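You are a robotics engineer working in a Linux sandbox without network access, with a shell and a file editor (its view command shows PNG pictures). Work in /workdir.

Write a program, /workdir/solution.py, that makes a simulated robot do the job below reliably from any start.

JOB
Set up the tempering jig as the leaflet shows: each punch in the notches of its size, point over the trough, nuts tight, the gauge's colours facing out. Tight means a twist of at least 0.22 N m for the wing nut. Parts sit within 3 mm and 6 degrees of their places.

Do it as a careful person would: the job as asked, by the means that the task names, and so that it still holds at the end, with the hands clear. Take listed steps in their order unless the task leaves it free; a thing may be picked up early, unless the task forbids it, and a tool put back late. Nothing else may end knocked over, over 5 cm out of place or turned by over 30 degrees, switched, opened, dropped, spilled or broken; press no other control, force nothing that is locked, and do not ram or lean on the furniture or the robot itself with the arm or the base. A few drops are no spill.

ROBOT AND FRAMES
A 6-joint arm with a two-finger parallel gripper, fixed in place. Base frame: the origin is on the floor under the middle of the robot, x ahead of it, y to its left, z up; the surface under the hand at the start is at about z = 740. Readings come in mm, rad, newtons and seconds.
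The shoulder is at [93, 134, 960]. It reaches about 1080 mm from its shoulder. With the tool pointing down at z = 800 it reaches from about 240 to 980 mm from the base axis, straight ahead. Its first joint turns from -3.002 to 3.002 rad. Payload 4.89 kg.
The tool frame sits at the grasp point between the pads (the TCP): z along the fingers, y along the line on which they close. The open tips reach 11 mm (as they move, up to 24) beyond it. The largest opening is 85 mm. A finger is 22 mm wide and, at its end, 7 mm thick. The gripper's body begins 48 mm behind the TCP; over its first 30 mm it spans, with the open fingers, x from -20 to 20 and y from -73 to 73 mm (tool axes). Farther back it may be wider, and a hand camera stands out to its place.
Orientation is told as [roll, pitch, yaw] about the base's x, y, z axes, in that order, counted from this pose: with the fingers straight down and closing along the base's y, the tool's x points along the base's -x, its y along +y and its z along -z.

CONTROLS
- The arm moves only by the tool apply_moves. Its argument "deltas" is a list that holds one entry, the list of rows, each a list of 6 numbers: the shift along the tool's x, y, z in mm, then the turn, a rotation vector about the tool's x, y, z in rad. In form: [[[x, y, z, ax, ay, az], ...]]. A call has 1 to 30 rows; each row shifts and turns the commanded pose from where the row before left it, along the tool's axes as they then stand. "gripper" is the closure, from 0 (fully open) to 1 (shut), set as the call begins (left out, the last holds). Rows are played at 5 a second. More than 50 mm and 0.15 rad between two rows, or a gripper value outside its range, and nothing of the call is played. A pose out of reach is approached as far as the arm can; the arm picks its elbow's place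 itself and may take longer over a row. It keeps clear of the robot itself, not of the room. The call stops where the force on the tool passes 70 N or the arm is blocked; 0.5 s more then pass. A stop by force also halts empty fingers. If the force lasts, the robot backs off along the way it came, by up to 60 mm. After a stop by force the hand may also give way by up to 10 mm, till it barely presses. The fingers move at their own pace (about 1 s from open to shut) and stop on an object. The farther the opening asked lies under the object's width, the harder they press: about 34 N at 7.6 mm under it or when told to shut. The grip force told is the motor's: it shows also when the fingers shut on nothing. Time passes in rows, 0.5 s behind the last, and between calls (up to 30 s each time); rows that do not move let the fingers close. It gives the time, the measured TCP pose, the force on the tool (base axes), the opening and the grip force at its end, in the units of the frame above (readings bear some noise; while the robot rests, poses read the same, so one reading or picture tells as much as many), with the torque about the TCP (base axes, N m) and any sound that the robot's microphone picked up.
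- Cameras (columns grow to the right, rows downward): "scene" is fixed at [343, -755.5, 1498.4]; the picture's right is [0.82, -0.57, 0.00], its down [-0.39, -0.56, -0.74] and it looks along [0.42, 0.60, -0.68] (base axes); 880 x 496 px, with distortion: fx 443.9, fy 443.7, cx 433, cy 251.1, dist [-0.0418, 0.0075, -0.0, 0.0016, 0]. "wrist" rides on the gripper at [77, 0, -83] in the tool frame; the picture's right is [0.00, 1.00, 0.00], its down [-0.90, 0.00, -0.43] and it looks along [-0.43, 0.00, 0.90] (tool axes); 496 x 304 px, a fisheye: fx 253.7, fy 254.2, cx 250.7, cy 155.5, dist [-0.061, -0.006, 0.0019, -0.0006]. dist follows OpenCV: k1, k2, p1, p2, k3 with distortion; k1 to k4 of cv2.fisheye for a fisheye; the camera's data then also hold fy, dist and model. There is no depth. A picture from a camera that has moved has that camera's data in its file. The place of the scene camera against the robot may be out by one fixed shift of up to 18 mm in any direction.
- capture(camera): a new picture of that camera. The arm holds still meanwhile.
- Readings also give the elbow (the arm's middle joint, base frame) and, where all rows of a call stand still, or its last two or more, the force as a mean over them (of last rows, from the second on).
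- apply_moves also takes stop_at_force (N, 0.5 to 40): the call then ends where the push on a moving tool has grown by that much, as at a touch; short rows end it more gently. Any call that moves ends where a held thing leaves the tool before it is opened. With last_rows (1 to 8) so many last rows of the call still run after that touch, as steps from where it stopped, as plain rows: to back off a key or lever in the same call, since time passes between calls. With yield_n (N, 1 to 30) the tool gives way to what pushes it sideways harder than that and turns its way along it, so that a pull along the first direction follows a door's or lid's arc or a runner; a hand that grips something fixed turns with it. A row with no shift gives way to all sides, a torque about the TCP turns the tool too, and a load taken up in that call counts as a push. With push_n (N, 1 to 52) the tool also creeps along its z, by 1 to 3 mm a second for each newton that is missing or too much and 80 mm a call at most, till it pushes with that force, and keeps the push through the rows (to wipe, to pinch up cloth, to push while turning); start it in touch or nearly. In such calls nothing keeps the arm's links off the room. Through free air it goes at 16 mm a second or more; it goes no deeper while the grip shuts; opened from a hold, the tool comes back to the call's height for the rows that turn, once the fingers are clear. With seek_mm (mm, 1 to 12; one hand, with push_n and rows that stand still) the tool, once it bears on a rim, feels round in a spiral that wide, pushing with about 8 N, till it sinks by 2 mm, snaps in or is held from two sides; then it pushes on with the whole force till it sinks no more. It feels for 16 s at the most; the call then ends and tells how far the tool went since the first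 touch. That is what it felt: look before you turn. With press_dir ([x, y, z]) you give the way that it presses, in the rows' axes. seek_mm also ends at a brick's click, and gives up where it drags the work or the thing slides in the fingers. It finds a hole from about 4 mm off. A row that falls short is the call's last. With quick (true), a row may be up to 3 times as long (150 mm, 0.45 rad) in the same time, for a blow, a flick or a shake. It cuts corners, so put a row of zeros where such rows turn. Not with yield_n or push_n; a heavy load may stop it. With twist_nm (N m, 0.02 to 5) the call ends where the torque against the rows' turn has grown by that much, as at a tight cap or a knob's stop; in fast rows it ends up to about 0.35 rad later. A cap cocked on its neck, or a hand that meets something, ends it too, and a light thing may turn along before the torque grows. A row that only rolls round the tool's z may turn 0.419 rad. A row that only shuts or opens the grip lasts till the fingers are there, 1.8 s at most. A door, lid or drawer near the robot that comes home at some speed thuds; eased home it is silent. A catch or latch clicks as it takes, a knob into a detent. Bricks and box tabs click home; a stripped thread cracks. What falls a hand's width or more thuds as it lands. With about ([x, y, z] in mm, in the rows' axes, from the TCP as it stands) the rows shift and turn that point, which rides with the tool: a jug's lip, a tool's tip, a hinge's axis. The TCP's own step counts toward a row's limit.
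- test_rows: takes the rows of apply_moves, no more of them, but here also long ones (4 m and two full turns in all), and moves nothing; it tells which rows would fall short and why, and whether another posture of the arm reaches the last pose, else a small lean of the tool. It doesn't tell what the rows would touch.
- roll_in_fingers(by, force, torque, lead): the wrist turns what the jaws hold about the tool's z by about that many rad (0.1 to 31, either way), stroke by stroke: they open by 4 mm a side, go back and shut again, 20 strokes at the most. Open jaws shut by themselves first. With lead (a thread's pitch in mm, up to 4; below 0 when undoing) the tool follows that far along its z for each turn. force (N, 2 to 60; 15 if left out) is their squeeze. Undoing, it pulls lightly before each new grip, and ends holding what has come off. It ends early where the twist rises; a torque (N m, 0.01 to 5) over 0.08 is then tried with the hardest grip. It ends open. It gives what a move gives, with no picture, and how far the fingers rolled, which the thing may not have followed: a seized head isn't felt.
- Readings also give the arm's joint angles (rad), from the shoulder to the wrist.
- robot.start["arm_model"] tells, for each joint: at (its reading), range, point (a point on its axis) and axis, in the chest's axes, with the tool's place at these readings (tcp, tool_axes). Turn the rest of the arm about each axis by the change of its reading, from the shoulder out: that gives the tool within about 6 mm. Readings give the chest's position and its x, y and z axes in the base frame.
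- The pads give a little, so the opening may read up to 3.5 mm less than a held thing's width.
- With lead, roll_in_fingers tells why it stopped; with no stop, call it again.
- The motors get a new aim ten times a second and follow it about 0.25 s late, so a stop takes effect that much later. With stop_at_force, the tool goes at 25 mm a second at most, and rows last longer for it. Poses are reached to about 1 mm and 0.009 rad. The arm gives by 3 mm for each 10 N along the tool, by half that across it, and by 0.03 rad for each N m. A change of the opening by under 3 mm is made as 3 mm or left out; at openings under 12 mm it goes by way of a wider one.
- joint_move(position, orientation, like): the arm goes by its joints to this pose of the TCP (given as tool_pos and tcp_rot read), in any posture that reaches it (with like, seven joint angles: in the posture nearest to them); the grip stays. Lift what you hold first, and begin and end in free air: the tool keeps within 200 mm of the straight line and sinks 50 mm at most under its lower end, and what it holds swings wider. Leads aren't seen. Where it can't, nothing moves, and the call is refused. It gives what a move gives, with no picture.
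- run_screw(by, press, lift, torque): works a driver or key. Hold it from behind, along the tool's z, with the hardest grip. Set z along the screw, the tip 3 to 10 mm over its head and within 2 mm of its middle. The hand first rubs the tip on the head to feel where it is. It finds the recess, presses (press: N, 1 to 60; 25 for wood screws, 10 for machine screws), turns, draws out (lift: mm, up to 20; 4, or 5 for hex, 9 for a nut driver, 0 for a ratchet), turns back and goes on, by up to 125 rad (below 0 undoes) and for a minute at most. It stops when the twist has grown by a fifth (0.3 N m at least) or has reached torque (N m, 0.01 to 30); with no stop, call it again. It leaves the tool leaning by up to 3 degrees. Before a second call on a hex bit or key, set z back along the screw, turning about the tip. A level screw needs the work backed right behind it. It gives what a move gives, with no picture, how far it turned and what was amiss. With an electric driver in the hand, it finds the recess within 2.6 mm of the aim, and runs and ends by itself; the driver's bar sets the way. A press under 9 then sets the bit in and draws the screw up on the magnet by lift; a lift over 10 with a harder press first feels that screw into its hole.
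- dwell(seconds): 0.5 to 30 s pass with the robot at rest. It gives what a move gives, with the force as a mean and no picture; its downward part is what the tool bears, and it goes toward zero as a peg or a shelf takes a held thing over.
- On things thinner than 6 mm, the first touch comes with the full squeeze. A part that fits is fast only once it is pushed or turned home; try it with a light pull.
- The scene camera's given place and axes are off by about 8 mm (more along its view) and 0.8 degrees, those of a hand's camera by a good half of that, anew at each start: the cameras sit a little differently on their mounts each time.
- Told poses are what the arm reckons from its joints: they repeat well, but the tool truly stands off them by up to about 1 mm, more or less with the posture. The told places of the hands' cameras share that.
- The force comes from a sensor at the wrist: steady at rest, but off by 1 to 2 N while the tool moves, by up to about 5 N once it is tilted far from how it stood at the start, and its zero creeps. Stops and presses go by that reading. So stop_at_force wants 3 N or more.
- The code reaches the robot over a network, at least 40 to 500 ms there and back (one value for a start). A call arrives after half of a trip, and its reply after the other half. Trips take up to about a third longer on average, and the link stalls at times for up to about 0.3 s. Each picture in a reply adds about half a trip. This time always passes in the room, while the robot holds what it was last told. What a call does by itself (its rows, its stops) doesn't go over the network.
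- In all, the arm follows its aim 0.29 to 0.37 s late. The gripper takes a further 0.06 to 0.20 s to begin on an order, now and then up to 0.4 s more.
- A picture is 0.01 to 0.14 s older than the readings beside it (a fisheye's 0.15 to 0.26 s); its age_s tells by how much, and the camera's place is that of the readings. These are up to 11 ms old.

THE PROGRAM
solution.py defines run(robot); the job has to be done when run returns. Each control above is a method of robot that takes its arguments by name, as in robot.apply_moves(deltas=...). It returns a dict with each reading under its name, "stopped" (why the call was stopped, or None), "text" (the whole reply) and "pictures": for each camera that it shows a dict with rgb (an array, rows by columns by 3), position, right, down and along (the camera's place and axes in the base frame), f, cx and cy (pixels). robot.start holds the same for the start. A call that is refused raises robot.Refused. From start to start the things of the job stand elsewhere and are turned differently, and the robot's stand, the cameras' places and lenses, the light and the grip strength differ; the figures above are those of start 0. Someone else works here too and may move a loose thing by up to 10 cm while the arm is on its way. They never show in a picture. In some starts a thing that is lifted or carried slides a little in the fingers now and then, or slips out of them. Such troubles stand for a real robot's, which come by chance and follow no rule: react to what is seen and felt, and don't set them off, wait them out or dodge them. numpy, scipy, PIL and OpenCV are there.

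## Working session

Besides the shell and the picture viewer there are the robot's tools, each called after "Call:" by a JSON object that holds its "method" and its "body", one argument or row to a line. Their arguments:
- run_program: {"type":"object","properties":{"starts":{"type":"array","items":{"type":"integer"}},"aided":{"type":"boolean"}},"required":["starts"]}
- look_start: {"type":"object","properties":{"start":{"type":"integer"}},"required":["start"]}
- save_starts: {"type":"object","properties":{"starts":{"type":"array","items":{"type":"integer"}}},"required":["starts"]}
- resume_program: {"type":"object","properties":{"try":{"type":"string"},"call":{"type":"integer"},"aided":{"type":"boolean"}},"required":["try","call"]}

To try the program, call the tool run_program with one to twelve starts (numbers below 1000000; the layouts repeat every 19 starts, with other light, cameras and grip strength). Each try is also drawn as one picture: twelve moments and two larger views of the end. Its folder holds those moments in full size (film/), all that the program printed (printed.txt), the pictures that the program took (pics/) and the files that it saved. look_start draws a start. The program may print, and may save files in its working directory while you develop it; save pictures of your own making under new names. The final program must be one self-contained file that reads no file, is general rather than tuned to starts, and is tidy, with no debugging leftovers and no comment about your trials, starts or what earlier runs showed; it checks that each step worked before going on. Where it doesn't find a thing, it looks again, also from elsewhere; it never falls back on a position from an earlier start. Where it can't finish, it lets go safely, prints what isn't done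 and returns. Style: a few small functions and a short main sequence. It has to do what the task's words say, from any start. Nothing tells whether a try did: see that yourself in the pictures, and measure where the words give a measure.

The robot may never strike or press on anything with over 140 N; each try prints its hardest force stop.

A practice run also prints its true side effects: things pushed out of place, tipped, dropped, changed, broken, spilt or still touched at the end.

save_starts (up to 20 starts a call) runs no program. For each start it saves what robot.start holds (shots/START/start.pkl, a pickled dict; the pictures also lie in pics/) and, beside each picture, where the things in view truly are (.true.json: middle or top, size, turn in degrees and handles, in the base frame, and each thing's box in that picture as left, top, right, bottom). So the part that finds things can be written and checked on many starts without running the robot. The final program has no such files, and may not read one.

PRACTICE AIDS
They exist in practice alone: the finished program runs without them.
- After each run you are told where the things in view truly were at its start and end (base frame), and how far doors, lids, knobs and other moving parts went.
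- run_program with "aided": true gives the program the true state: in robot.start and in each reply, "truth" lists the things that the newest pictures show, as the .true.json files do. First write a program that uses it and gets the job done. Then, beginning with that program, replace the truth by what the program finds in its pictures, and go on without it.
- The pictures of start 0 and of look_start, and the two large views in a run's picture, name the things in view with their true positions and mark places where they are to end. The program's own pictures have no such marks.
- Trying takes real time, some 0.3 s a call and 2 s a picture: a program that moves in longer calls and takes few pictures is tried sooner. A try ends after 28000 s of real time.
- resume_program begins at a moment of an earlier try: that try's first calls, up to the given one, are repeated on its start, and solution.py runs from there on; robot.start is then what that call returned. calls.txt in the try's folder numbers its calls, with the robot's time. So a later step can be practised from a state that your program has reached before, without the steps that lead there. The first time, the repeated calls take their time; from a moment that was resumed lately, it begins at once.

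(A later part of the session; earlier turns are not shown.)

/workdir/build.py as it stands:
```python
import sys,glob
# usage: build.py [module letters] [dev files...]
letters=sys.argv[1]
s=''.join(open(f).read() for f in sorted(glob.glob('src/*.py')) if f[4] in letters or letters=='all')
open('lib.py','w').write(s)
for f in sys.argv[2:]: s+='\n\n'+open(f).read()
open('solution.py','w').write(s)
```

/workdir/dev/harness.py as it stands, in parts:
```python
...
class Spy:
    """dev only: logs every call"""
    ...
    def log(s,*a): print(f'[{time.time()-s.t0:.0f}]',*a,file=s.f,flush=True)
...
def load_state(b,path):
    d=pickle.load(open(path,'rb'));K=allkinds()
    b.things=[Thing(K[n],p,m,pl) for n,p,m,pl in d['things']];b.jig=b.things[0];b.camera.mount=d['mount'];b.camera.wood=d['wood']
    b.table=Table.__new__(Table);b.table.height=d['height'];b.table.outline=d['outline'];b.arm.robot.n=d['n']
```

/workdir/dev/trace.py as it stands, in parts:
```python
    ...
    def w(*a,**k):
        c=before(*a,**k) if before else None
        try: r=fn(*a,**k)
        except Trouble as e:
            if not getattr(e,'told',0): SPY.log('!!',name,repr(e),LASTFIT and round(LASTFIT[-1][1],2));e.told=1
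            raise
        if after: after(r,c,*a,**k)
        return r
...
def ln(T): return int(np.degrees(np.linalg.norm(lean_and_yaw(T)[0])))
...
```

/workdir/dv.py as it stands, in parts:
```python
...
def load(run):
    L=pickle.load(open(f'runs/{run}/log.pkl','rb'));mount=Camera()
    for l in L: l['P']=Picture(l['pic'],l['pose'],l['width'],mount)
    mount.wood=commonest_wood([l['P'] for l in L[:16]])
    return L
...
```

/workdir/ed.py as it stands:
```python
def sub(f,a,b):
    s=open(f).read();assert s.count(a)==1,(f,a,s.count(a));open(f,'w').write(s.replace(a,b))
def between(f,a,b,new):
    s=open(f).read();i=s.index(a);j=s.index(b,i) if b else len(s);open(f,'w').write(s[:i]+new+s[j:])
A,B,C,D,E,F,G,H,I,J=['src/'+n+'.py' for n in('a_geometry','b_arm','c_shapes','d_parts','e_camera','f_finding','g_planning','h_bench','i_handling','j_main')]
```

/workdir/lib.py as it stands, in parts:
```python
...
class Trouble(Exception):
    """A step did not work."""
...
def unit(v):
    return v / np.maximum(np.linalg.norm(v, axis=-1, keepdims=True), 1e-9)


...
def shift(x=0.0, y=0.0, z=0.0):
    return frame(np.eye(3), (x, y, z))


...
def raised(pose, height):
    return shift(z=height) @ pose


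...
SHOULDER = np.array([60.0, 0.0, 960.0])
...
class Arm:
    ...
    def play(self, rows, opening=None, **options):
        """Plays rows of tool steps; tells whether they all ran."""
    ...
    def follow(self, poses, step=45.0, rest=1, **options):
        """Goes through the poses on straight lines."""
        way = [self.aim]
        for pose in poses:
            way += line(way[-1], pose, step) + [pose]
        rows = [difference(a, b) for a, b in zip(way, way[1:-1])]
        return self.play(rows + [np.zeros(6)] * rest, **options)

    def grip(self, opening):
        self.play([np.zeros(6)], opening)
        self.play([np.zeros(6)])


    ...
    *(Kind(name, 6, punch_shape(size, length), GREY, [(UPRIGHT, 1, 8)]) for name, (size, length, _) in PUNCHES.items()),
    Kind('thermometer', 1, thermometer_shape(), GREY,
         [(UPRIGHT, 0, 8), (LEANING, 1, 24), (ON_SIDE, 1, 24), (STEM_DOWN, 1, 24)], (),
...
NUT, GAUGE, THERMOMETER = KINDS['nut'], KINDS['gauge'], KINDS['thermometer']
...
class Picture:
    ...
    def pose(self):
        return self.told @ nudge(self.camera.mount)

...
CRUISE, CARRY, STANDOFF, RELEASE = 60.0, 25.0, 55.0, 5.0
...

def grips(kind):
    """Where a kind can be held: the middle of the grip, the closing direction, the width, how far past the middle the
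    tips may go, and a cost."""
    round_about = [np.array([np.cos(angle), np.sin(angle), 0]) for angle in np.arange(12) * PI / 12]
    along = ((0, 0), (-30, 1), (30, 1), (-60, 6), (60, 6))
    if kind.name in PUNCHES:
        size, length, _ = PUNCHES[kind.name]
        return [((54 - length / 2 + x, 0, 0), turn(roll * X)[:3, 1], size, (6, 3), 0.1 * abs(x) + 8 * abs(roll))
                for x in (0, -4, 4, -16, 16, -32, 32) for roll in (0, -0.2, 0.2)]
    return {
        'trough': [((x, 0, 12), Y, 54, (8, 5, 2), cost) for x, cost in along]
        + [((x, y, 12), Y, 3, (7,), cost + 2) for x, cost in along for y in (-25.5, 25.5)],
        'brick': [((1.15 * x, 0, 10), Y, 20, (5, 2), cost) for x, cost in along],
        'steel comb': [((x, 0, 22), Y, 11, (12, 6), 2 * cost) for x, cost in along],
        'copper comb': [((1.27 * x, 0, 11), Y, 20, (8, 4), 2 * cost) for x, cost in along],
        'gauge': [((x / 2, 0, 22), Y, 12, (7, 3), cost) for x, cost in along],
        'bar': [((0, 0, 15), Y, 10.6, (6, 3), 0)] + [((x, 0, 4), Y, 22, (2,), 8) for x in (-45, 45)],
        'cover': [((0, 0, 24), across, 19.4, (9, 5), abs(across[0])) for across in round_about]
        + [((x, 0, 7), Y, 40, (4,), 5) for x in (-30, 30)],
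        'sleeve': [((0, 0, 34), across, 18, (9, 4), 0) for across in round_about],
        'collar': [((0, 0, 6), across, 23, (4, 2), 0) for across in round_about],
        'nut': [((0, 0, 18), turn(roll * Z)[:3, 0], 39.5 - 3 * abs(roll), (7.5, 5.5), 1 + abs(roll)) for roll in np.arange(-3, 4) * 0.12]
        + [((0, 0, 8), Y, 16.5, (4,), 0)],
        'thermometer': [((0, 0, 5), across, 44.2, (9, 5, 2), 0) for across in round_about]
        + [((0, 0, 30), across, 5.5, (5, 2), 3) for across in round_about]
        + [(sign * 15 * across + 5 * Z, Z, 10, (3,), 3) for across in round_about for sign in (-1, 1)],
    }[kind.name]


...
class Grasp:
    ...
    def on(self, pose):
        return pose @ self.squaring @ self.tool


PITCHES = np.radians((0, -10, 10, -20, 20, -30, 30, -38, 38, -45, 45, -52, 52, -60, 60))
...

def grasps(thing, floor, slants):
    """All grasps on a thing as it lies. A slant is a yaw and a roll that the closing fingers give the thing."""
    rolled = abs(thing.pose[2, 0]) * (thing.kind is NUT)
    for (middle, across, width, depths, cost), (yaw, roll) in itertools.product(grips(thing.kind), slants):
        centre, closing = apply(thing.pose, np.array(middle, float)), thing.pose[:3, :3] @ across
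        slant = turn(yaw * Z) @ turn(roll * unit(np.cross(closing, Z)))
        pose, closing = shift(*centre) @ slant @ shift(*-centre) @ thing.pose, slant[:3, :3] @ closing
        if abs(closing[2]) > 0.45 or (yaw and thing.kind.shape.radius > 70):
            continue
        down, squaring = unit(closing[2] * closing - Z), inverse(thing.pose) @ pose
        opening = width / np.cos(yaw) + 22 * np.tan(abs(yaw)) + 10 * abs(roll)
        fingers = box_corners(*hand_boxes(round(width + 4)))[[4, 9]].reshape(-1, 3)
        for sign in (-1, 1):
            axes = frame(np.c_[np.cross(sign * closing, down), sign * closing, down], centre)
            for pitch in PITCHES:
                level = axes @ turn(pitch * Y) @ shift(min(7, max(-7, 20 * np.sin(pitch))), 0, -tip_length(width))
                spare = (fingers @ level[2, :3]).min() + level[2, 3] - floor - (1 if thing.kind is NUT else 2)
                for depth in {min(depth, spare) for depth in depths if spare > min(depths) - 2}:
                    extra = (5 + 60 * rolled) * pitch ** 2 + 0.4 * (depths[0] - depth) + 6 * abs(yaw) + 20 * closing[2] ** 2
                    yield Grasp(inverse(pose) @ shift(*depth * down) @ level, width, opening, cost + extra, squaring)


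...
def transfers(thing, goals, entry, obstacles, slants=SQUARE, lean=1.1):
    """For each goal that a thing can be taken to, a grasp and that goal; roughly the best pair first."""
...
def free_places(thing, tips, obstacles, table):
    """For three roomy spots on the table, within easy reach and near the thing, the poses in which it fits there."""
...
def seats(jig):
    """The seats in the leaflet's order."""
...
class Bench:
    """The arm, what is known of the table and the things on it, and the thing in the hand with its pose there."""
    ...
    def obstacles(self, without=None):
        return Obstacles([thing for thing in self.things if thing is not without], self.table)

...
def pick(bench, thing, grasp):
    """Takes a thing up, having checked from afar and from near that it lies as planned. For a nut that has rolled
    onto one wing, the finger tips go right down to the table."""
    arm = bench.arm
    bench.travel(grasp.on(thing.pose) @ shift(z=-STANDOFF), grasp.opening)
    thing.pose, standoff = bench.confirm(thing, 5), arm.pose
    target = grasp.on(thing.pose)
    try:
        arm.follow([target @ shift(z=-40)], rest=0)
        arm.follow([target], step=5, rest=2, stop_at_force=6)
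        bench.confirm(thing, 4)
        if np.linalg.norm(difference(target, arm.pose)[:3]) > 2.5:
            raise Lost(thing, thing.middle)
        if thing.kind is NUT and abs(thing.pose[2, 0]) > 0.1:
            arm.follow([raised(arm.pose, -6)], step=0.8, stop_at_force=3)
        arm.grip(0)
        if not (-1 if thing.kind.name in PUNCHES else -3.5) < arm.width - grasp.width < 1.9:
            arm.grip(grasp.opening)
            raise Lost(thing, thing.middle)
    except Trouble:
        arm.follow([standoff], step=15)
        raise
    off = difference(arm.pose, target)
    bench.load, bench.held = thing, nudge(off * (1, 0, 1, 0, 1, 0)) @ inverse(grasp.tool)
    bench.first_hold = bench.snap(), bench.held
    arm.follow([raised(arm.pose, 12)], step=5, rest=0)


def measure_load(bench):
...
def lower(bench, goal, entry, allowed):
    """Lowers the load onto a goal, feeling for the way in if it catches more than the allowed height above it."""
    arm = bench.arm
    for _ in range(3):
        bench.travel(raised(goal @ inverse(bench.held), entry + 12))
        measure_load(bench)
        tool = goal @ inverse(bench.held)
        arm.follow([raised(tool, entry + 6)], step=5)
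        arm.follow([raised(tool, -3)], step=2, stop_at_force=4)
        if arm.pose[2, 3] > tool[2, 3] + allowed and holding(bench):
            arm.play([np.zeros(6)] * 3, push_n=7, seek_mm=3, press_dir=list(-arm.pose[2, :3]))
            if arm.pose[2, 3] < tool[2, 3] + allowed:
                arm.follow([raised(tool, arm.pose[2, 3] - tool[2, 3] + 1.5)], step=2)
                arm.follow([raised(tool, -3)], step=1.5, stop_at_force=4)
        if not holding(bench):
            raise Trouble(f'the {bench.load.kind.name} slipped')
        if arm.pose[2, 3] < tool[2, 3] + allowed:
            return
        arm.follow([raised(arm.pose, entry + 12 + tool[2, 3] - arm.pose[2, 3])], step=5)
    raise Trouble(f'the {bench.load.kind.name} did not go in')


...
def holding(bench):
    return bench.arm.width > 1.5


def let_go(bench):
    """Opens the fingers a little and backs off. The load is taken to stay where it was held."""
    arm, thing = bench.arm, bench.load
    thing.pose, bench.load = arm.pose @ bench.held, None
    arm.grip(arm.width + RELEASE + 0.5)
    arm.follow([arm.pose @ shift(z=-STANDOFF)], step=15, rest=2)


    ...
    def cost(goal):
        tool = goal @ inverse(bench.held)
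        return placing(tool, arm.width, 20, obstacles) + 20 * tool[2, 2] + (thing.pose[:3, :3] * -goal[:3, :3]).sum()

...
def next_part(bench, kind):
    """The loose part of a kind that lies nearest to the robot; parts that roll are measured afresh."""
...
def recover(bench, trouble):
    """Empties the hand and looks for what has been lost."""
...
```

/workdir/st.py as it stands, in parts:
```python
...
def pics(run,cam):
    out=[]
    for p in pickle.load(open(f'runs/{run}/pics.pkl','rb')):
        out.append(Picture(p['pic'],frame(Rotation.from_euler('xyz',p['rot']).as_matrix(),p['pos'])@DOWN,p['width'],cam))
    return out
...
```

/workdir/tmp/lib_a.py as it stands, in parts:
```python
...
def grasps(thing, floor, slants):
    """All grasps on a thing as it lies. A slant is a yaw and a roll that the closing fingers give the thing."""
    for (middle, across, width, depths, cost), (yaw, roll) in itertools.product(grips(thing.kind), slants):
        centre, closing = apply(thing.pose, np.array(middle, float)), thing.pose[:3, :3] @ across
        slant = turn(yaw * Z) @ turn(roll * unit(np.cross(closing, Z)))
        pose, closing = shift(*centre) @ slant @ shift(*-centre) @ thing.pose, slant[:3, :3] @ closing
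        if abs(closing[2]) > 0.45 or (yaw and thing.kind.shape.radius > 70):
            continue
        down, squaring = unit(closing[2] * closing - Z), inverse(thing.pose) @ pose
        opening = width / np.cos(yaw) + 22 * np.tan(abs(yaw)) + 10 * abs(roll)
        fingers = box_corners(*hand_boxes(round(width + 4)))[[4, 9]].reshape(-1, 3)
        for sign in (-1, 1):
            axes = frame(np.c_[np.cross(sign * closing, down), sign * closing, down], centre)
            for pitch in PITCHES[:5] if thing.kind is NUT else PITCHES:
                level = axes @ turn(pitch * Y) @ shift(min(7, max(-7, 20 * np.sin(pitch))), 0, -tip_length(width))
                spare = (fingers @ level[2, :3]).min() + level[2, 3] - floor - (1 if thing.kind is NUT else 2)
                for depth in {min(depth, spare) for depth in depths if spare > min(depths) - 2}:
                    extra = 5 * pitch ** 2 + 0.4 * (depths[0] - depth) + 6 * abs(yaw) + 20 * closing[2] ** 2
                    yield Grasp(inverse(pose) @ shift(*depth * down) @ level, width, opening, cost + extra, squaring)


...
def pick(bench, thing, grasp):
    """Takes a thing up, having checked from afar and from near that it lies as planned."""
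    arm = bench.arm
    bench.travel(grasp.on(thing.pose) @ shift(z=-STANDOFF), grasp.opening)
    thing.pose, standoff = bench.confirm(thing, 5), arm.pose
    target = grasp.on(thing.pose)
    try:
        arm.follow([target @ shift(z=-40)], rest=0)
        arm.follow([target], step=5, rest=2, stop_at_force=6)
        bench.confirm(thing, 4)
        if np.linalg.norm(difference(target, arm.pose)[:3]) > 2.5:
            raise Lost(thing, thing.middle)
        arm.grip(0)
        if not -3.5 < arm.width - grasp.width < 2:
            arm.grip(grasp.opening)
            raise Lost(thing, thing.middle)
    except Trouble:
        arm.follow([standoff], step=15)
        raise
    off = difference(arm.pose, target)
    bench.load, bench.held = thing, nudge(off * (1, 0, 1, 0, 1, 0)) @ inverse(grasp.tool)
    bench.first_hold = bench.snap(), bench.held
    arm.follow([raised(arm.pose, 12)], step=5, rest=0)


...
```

```bash
cd /workdir; export OMP_NUM_THREADS=1 OPENBLAS_NUM_THREADS=1; python - <<'EOF'
from ed import *
sub(G,'''def grips(kind):
    """Where a kind can be held: the middle of the grip, the closing direction, the width, how far past the middle the
    tips may go, and a cost."""
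''','''def grips(thing):
    """Where a thing can be held: the middle of the grip, the closing direction, the width, how far past the middle the
    tips may go, and a cost."""
    kind, up = thing.kind, thing.pose[2, :3]
    tips = unit(np.cross(up, Z)) if abs(up[1]) > 0.7 else X
''')
between(G,"        'nut': [((0, 0, 18)","        'thermometer'","""        'nut': [((0, 0, 18), tips, 39.5 - abs(tips[1]), (7.5, 5.5), 1), ((0, 0, 8), Y, 16.5, (4,), 0),
                ((0, 0, 10), Z, 20.5, (7, 5), 12)],
""")
sub(G,"    rolled = abs(thing.pose[2, 0]) * (thing.kind is NUT)\n","")
sub(G,"itertools.product(grips(thing.kind), slants)","itertools.product(grips(thing), slants)")
sub(G,"            for pitch in PITCHES:","            for pitch in PITCHES[:1] if on_wing(thing) and not across[2] else PITCHES:")
sub(G,"extra = (5 + 60 * rolled) * pitch ** 2","extra = 5 * pitch ** 2")
sub(G,'''def grasps(thing''','''def on_wing(thing):
    """Whether a thing is a nut that has rolled onto one wing, which only level finger tips on the table can catch."""
    return thing.kind is NUT and abs(thing.pose[2, 0]) > 0.1


def grasps(thing''')
sub(I,"if thing.kind is NUT and abs(thing.pose[2, 0]) > 0.1:","if on_wing(thing):")
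sub(I,''' that it lies as planned. For a nut that has rolled
    onto one wing, the finger tips go right down to the table."""''',''' that it lies as planned."""''')
sub(I,'''    arm.follow([raised(arm.pose, 12)], step=5, rest=0)
''','''    arm.follow([raised(arm.pose, 12)], step=5, rest=0)
    check_load(bench)
''')
sub(I,'''        if not holding(bench):
            raise Trouble(f'the {bench.load.kind.name} slipped')
''','''        check_load(bench)
''')
sub(I,'''def let_go(bench):''','''def check_load(bench):
    if not holding(bench):
        raise Trouble(f'the {bench.load.kind.name} slipped')


def let_go(bench):''')
EOF
cat > dev/quick.py <<'EOF'
import glob
def quick_state(b,pattern):
    f=b.arm.robot.start['pictures']['wrist']['f']
    for d in sorted(glob.glob('/workdir/runs/'+pattern)):
        if os.path.exists(d+'/key.txt') and abs(float(open(d+'/key.txt').read())-f)<1e-6:
            load_state(b,sorted(glob.glob(d+'/stock*.pkl'),key=lambda s:int(s.split('stock')[1][:-4]))[0]);b.arm.robot.n=0;return
    raise Exception('no state')
EOF
cat > keys.py <<'EOF'
import glob,pickle,os
for d in glob.glob('runs/0[2-9]*'):
    if not os.path.exists(d+'/key.txt') and glob.glob(d+'/stock*.pkl') and os.path.exists(d+'/pics.pkl'):
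        open(d+'/key.txt','w').write(repr(float(pickle.load(open(d+'/pics.pkl','rb'))[0]['pic']['f'])))
EOF
python keys.py; cat runs/020*/key.txt; cat > dev/exp_nut.py <<'EOF'
def run(robot):
    global SPY
    SPY=Spy(robot);b=Bench(SPY);quick_state(b,'020_*')
    seat=[s for s in seats(b.jig.pose) if s.kind is NUT][0]
    nuts=sorted([t for t in b.things if t.kind is NUT],key=lambda t:np.linalg.norm(t.middle-SHOULDER));nuts[1].placed=True
    trouble=None;k=0
    try:
      for n in range(14):
        try:
            recover(b,trouble);trouble=None
            t=next_part(b,NUT);O=b.obstacles(t)
            tips=NUT.stops[0] if on_wing(t) else NUT.stops[1]
            way=next((w for goals in free_places(t,tips,O,b.table) if goals for w in transfers(t,goals,20,O) if w[0].width>30),None)
            if way is None: SPY.log('no way');way=next((w for goals in free_places(t,NUT.stops[1],O,b.table) if goals for w in transfers(t,goals,20,O)),None)
            g,goal=way;SPY.log('==',on_wing(t),g.width,ln(g.on(t.pose)),ln(goal@g.tool))
            pick(b,t,g);lower(b,goal,8,8)
            if tips is NUT.stops[1]:
                k+=1;SPY.log('release variant',k%3)
                if k%3==1: b.arm.grip(b.arm.width+2);b.arm.play([np.zeros(6)]*5)
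                if k%3==2: b.arm.follow([raised(b.arm.pose,1.2)],step=1);b.arm.grip(b.arm.width+2);b.arm.play([np.zeros(6)]*5)
                if k%3: b.load=None;b.arm.follow([b.arm.pose@shift(z=-STANDOFF)],step=8,rest=2)
            if b.load: let_go(b)
            t.pose=goal
        except Trouble as e: trouble=e
    finally: pickle.dump(SPY.pics,open('pics.pkl','wb'))
EOF
python build.py all dev/harness.py dev/trace.py dev/quick.py dev/exp_nut.py
```

```text
253.7253.7253.7253.7
```

Call:
{"method": "run_program", "body": {
  "starts": [19,20,35,31],
  "aided": true
}}

```text
start 19: the program crashed; ended at 106 s after 52 calls; force stops 0; side effects: none; picture: runs/021_start19/film.png
truly, at the start (base frame, mm): tempering jig base middle [695.0, -55.0, 784.0], turned -90.0 degrees; firebrick strip middle [718.0, 150.0, 748.0], turned 1.0 degrees; copper comb middle [719.0, 191.0, 749.0], turned 0.0 degrees; steel comb middle [710.0, 250.0, 757.0], turned 0.0 degrees; quench trough middle [840.0, -45.0, 748.0], turned -90.0 degrees; small hardened punch middle [817.0, -335.0, 748.0], turned -82.0 degrees; medium hardened punch middle [378.0, -166.0, 749.0], turned 22.0 degrees; large hardened punch middle [739.0, -290.0, 751.0], turned -98.0 degrees; large hardened punch middle [639.0, -309.0, 751.0], turned -86.0 degrees; medium hardened punch middle [955.0, -322.0, 749.0], turned 3.0 degrees; small hardened punch middle [688.0, -284.0, 748.0], turned -90.0 degrees; clamp bar middle [602.0, 325.0, 751.0], turned 179.0 degrees; spacer sleeve middle [985.0, -434.0, 762.0], turned 98.0 degrees; brass collar middle [541.0, -333.0, 744.0], turned 109.0 degrees; spacer sleeve middle [627.0, -430.0, 762.0], turned 41.0 degrees; brass collar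 middle [514.0, -197.0, 744.0], turned 161.0 degrees
truly, at the end (base frame, mm): tempering jig base middle [695.0, -55.0, 784.0], turned -90.0 degrees; firebrick strip middle [718.0, 150.0, 748.0], turned 1.0 degrees; copper comb middle [719.0, 191.0, 749.0], turned 0.0 degrees; steel comb middle [710.0, 250.0, 757.0], turned 0.0 degrees; quench trough middle [840.0, -45.0, 748.0], turned -90.0 degrees; small hardened punch middle [817.0, -335.0, 748.0], turned -82.0 degrees; medium hardened punch middle [378.0, -166.0, 749.0], turned 22.0 degrees; large hardened punch middle [739.0, -290.0, 751.0], turned -98.0 degrees; large hardened punch middle [639.0, -309.0, 751.0], turned -86.0 degrees; medium hardened punch middle [955.0, -322.0, 749.0], turned 3.0 degrees; small hardened punch middle [688.0, -284.0, 748.0], turned -90.0 degrees; clamp bar middle [602.0, 325.0, 751.0], turned 179.0 degrees; spacer sleeve middle [985.0, -434.0, 762.0], turned 98.0 degrees; brass collar middle [541.0, -333.0, 744.0], turned 109.0 degrees; spacer sleeve middle [627.0, -430.0, 762.0], turned 41.0 degrees; brass collar middle [514.0, -197.0, 744.0], turned 161.0 degrees
Traceback (most recent call last):
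  File "solution.py", line 1709, in run
    g,goal=way;SPY.log('==',on_wing(t),g.width,ln(g.on(t.pose)),ln(goal@g.tool))
    ^^^^^^
TypeError: cannot unpack non-iterable NoneType object

start 20: the program ran to its end; ended at 696 s after 238 calls; force stops 0; side effects: none; picture: runs/021_start20/film.png
truly, at the start (base frame, mm): tempering jig base middle [695.0, -105.0, 784.0], turned -90.0 degrees; firebrick strip middle [758.0, 107.0, 748.0], turned -12.0 degrees; copper comb middle [729.0, 189.0, 749.0], turned -2.0 degrees; steel comb middle [558.0, 88.0, 757.0], turned 84.0 degrees; quench trough middle [846.0, -71.0, 748.0], turned -93.0 degrees; small hardened punch middle [839.0, -312.0, 748.0], turned -94.0 degrees; medium hardened punch middle [710.0, -307.0, 749.0], turned -12.0 degrees; large hardened punch middle [705.0, -372.0, 751.0], turned 4.0 degrees; large hardened punch middle [523.0, -118.0, 751.0], turned -95.0 degrees; medium hardened punch middle [921.0, -436.0, 749.0], turned 42.0 degrees; small hardened punch middle [497.0, -267.0, 748.0], turned 125.0 degrees; clamp bar middle [719.0, 235.0, 751.0], turned -1.0 degrees; spacer sleeve middle [598.0, -434.0, 762.0], turned -174.0 degrees; brass collar middle [836.0, -410.0, 744.0], turned -17.0 degrees; spacer sleeve middle [570.0, -534.0, 762.0], turned -122.0 degrees; brass collar middle [426.0, -298.0, 744.0], turned -79.0 degrees
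truly, at the end (base frame, mm): tempering jig base middle [695.0, -105.0, 784.0], turned -90.0 degrees; steel comb middle [558.0, 88.0, 757.0], turned 84.0 degrees; quench trough middle [846.0, -71.0, 748.0], turned -93.0 degrees; small hardened punch middle [839.0, -312.0, 748.0], turned -94.0 degrees; medium hardened punch middle [710.0, -307.0, 749.0], turned -12.0 degrees; large hardened punch middle [705.0, -372.0, 751.0], turned 4.0 degrees; large hardened punch middle [523.0, -118.0, 751.0], turned -95.0 degrees; medium hardened punch middle [921.0, -436.0, 749.0], turned 42.0 degrees; small hardened punch middle [497.0, -267.0, 748.0], turned 125.0 degrees; clamp bar middle [719.0, 235.0, 751.0], turned -1.0 degrees; spacer sleeve middle [598.0, -434.0, 762.0], turned -174.0 degrees; brass collar middle [836.0, -410.0, 744.0], turned -17.0 degrees; spacer sleeve middle [570.0, -534.0, 762.0], turned -122.0 degrees; brass collar middle [426.0, -298.0, 744.0], turned -79.0 degrees; heat cover middle [841.0, 358.0, 756.0], turned 25.0 degrees; dial thermometer middle [897.0, -535.0, 753.0], turned 147.0 degrees

start 35: the program ran to its end; ended at 7523 s after 2427 calls; force stops 0; side effects: none; picture: runs/021_start35/film.png
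truly, at the start (base frame, mm): tempering jig base middle [695.0, -55.0, 784.0], turned -90.0 degrees; firebrick strip middle [726.0, 141.0, 748.0], turned 173.0 degrees; copper comb middle [730.0, 198.0, 749.0], turned -3.0 degrees; steel comb middle [707.0, 283.0, 757.0], turned -14.0 degrees; quench trough middle [840.0, -45.0, 748.0], turned -90.0 degrees; small hardened punch middle [794.0, -320.0, 748.0], turned -90.0 degrees; medium hardened punch middle [508.0, -285.0, 749.0], turned -95.0 degrees; large hardened punch middle [436.0, -439.0, 751.0], turned -173.0 degrees; large hardened punch middle [430.0, -211.0, 751.0], turned -115.0 degrees; medium hardened punch middle [844.0, -239.0, 749.0], turned -79.0 degrees; small hardened punch middle [541.0, -101.0, 748.0], turned -104.0 degrees; clamp bar middle [765.0, 457.0, 751.0], turned -163.0 degrees; spacer sleeve middle [679.0, -306.0, 762.0], turned 139.0 degrees; brass collar middle [914.0, -420.0, 744.0], turned 115.0 degrees; spacer sleeve middle [550.0, -421.0, 762.0], turned 70.0 degrees; brass collar middle [617.0, -351.0, 744.0], turned -10.0 degrees
truly, at the end (base frame, mm): tempering jig base middle [695.0, -55.0, 784.0], turned -90.0 degrees; firebrick strip middle [726.0, 141.0, 748.0], turned 173.0 degrees; copper comb middle [730.0, 198.0, 749.0], turned -3.0 degrees; steel comb middle [707.0, 283.0, 757.0], turned -14.0 degrees; quench trough middle [840.0, -45.0, 748.0], turned -90.0 degrees; small hardened punch middle [794.0, -320.0, 748.0], turned -90.0 degrees; medium hardened punch middle [508.0, -285.0, 749.0], turned -95.0 degrees; large hardened punch middle [436.0, -439.0, 751.0], turned -173.0 degrees; large hardened punch middle [430.0, -211.0, 751.0], turned -115.0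 degrees; medium hardened punch middle [844.0, -239.0, 749.0], turned -79.0 degrees; small hardened punch middle [541.0, -101.0, 748.0], turned -104.0 degrees; clamp bar middle [765.0, 457.0, 751.0], turned -163.0 degrees; spacer sleeve middle [679.0, -306.0, 762.0], turned 139.0 degrees; brass collar middle [914.0, -420.0, 744.0], turned 115.0 degrees; spacer sleeve middle [550.0, -421.0, 762.0], turned 70.0 degrees; brass collar middle [617.0, -351.0, 744.0], turned -10.0 degrees

start 31: the program crashed; ended at 518 s after 213 calls; force stops 0; side effects: none; picture: runs/021_start31/film.png
truly, at the start (base frame, mm): tempering jig base middle [695.0, -55.0, 784.0], turned -90.0 degrees; firebrick strip middle [667.0, 144.0, 748.0], turned -2.0 degrees; copper comb middle [622.0, 422.0, 749.0], turned -171.0 degrees; steel comb middle [645.0, 213.0, 757.0], turned -169.0 degrees; quench trough middle [840.0, -45.0, 748.0], turned -90.0 degrees; small hardened punch middle [610.0, -301.0, 748.0], turned -69.0 degrees; medium hardened punch middle [541.0, -346.0, 749.0], turned 95.0 degrees; large hardened punch middle [741.0, -329.0, 751.0], turned -86.0 degrees; large hardened punch middle [912.0, -462.0, 751.0], turned 7.0 degrees; medium hardened punch middle [937.0, -327.0, 749.0], turned -145.0 degrees; small hardened punch middle [511.0, 45.0, 748.0], turned -171.0 degrees; clamp bar middle [738.0, 286.0, 751.0], turned -1.0 degrees; spacer sleeve middle [558.0, -459.0, 762.0], turned -106.0 degrees; brass collar middle [542.0, -586.0, 744.0], turned -39.0 degrees; spacer sleeve middle [392.0, -376.0, 762.0], turned 61.0 degrees; brass collar middle [552.0, -209.0, 744.0], turned -137.0 degrees
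truly, at the end (base frame, mm): tempering jig base middle [695.0, -55.0, 784.0], turned -90.0 degrees; firebrick strip middle [667.0, 144.0, 748.0], turned -2.0 degrees; copper comb middle [622.0, 422.0, 749.0], turned -171.0 degrees; steel comb middle [645.0, 213.0, 757.0], turned -169.0 degrees; quench trough middle [840.0, -45.0, 748.0], turned -90.0 degrees; small hardened punch middle [610.0, -301.0, 748.0], turned -69.0 degrees; medium hardened punch middle [541.0, -346.0, 749.0], turned 95.0 degrees; large hardened punch middle [741.0, -329.0, 751.0], turned -86.0 degrees; large hardened punch middle [912.0, -462.0, 751.0], turned 7.0 degrees; medium hardened punch middle [937.0, -327.0, 749.0], turned -145.0 degrees; small hardened punch middle [511.0, 45.0, 748.0], turned -171.0 degrees; clamp bar middle [738.0, 286.0, 751.0], turned -1.0 degrees; spacer sleeve middle [526.0, -463.0, 748.0], turned -96.0 degrees; brass collar middle [542.0, -586.0, 744.0], turned -39.0 degrees; spacer sleeve middle [392.0, -376.0, 762.0], turned 61.0 degrees; brass collar middle [552.0, -209.0, 744.0], turned -137.0 degrees
Traceback (most recent call last):
  File "solution.py", line 1709, in run
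    g,goal=way;SPY.log('==',on_wing(t),g.width,ln(g.on(t.pose)),ln(goal@g.tool))
    ^^^^^^
TypeError: cannot unpack non-iterable NoneType object
```

```bash
cd /workdir && ls && wc -l src/*.py dev/*.py
```

```text
ba.py
build.py
dev
devlib.py
dv.py
ed.py
fitjig.py
fitparts.py
geo.py
keys.py
lg.sh
lg2.sh
lib.py
montage.py
ortho.py
pc.py
pfit.py
pics
pv.py
runs
shots
show.py
solution.py
src
st.py
start0
t1.py
t10.py
t11.py
t12.py
t13.py
t14.py
t15.py
t16.py
t17.py
t18.py
t19.py
t2.py
t20.py
t21.py
t3.py
t4.py
t5.py
t6.py
t7.py
t8.py
t9.py
tmp
vis0.py
   94 src/a_geometry.py
   95 src/b_arm.py
  116 src/c_shapes.py
  156 src/d_parts.py
  223 src/e_camera.py
  211 src/f_finding.py
  306 src/g_planning.py
  153 src/h_bench.py
  154 src/i_handling.py
   82 src/j_main.py
   61 dev/exp1.py
   31 dev/exp2.py
   53 dev/exp3.py
   24 dev/exp4.py
   22 dev/exp5.py
   25 dev/exp_nut.py
   31 dev/harness.py
    2 dev/opt.py
   41 dev/pp.py
    7 dev/quick.py
    1 dev/skip1.py
   58 dev/trace.py
 1946 total
```

```bash
cd /workdir && cat dev/quick.py dev/exp_nut.py; cat lg.sh lg2.sh; ls runs | tail -20
```

```text
import glob
def quick_state(b,pattern):
    f=b.arm.robot.start['pictures']['wrist']['f']
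    for d in sorted(glob.glob('/workdir/runs/'+pattern)):
        if os.path.exists(d+'/key.txt') and abs(float(open(d+'/key.txt').read())-f)<1e-6:
            load_state(b,sorted(glob.glob(d+'/stock*.pkl'),key=lambda s:int(s.split('stock')[1][:-4]))[0]);b.arm.robot.n=0;return
    raise Exception('no state')
def run(robot):
    global SPY
    SPY=Spy(robot);b=Bench(SPY);quick_state(b,'020_*')
    seat=[s for s in seats(b.jig.pose) if s.kind is NUT][0]
    nuts=sorted([t for t in b.things if t.kind is NUT],key=lambda t:np.linalg.norm(t.middle-SHOULDER));nuts[1].placed=True
    trouble=None;k=0
    try:
      for n in range(14):
        try:
            recover(b,trouble);trouble=None
            t=next_part(b,NUT);O=b.obstacles(t)
            tips=NUT.stops[0] if on_wing(t) else NUT.stops[1]
            way=next((w for goals in free_places(t,tips,O,b.table) if goals for w in transfers(t,goals,20,O) if w[0].width>30),None)
            if way is None: SPY.log('no way');way=next((w for goals in free_places(t,NUT.stops[1],O,b.table) if goals for w in transfers(t,goals,20,O)),None)
            g,goal=way;SPY.log('==',on_wing(t),g.width,ln(g.on(t.pose)),ln(goal@g.tool))
            pick(b,t,g);lower(b,goal,8,8)
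            if tips is NUT.stops[1]:
                k+=1;SPY.log('release variant',k%3)
                if k%3==1: b.arm.grip(b.arm.width+2);b.arm.play([np.zeros(6)]*5)
                if k%3==2: b.arm.follow([raised(b.arm.pose,1.2)],step=1);b.arm.grip(b.arm.width+2);b.arm.play([np.zeros(6)]*5)
                if k%3: b.load=None;b.arm.follow([b.arm.pose@shift(z=-STANDOFF)],step=8,rest=2)
            if b.load: let_go(b)
            t.pose=goal
        except Trouble as e: trouble=e
    finally: pickle.dump(SPY.pics,open('pics.pkl','wb'))
#!/bin/bash
# compact log: one line per transfer
grep -v '#' runs/$1/log.txt | grep -v STATE | sed -E 's/^\[([0-9]+)\] +/\1 /; s/ +/ /g; s/\[ /[/g; s/ \]/]/g; s/\. / /g; s/\.\]/]/g' | awk '{t=$1; $1=""; if ($2=="==") printf "\n%s%s",t,$0; else if ($2=="confirm") printf " |c %s",$NF; else if ($2=="lowered") printf " |low %s %s %s",$3,$4,$5; else if ($2=="picked") printf " |w%s",$4; else printf " |%s",$0}'; echo
#!/bin/bash
# only the notable things
for r in "$@"; do echo "#### $r"; ./lg.sh $r | sed -E "s/\| find \[[^]]*punch[^]]*\] -> [a-z]+ punch\[[^|]*//g; s/np.float64//g" | awk 'NR==1 || /!!|SLID|False|None|nut|therm/' | cut -c1-${W:-420}; done
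017_start1
017_start12
017_start3
017_start5
018_start1
018_start12
018_start3
018_start5
019_start1
019_start12
019_start5
019_start7
020_start19
020_start20
020_start31
020_start35
021_start19
021_start20
021_start31
021_start35
```

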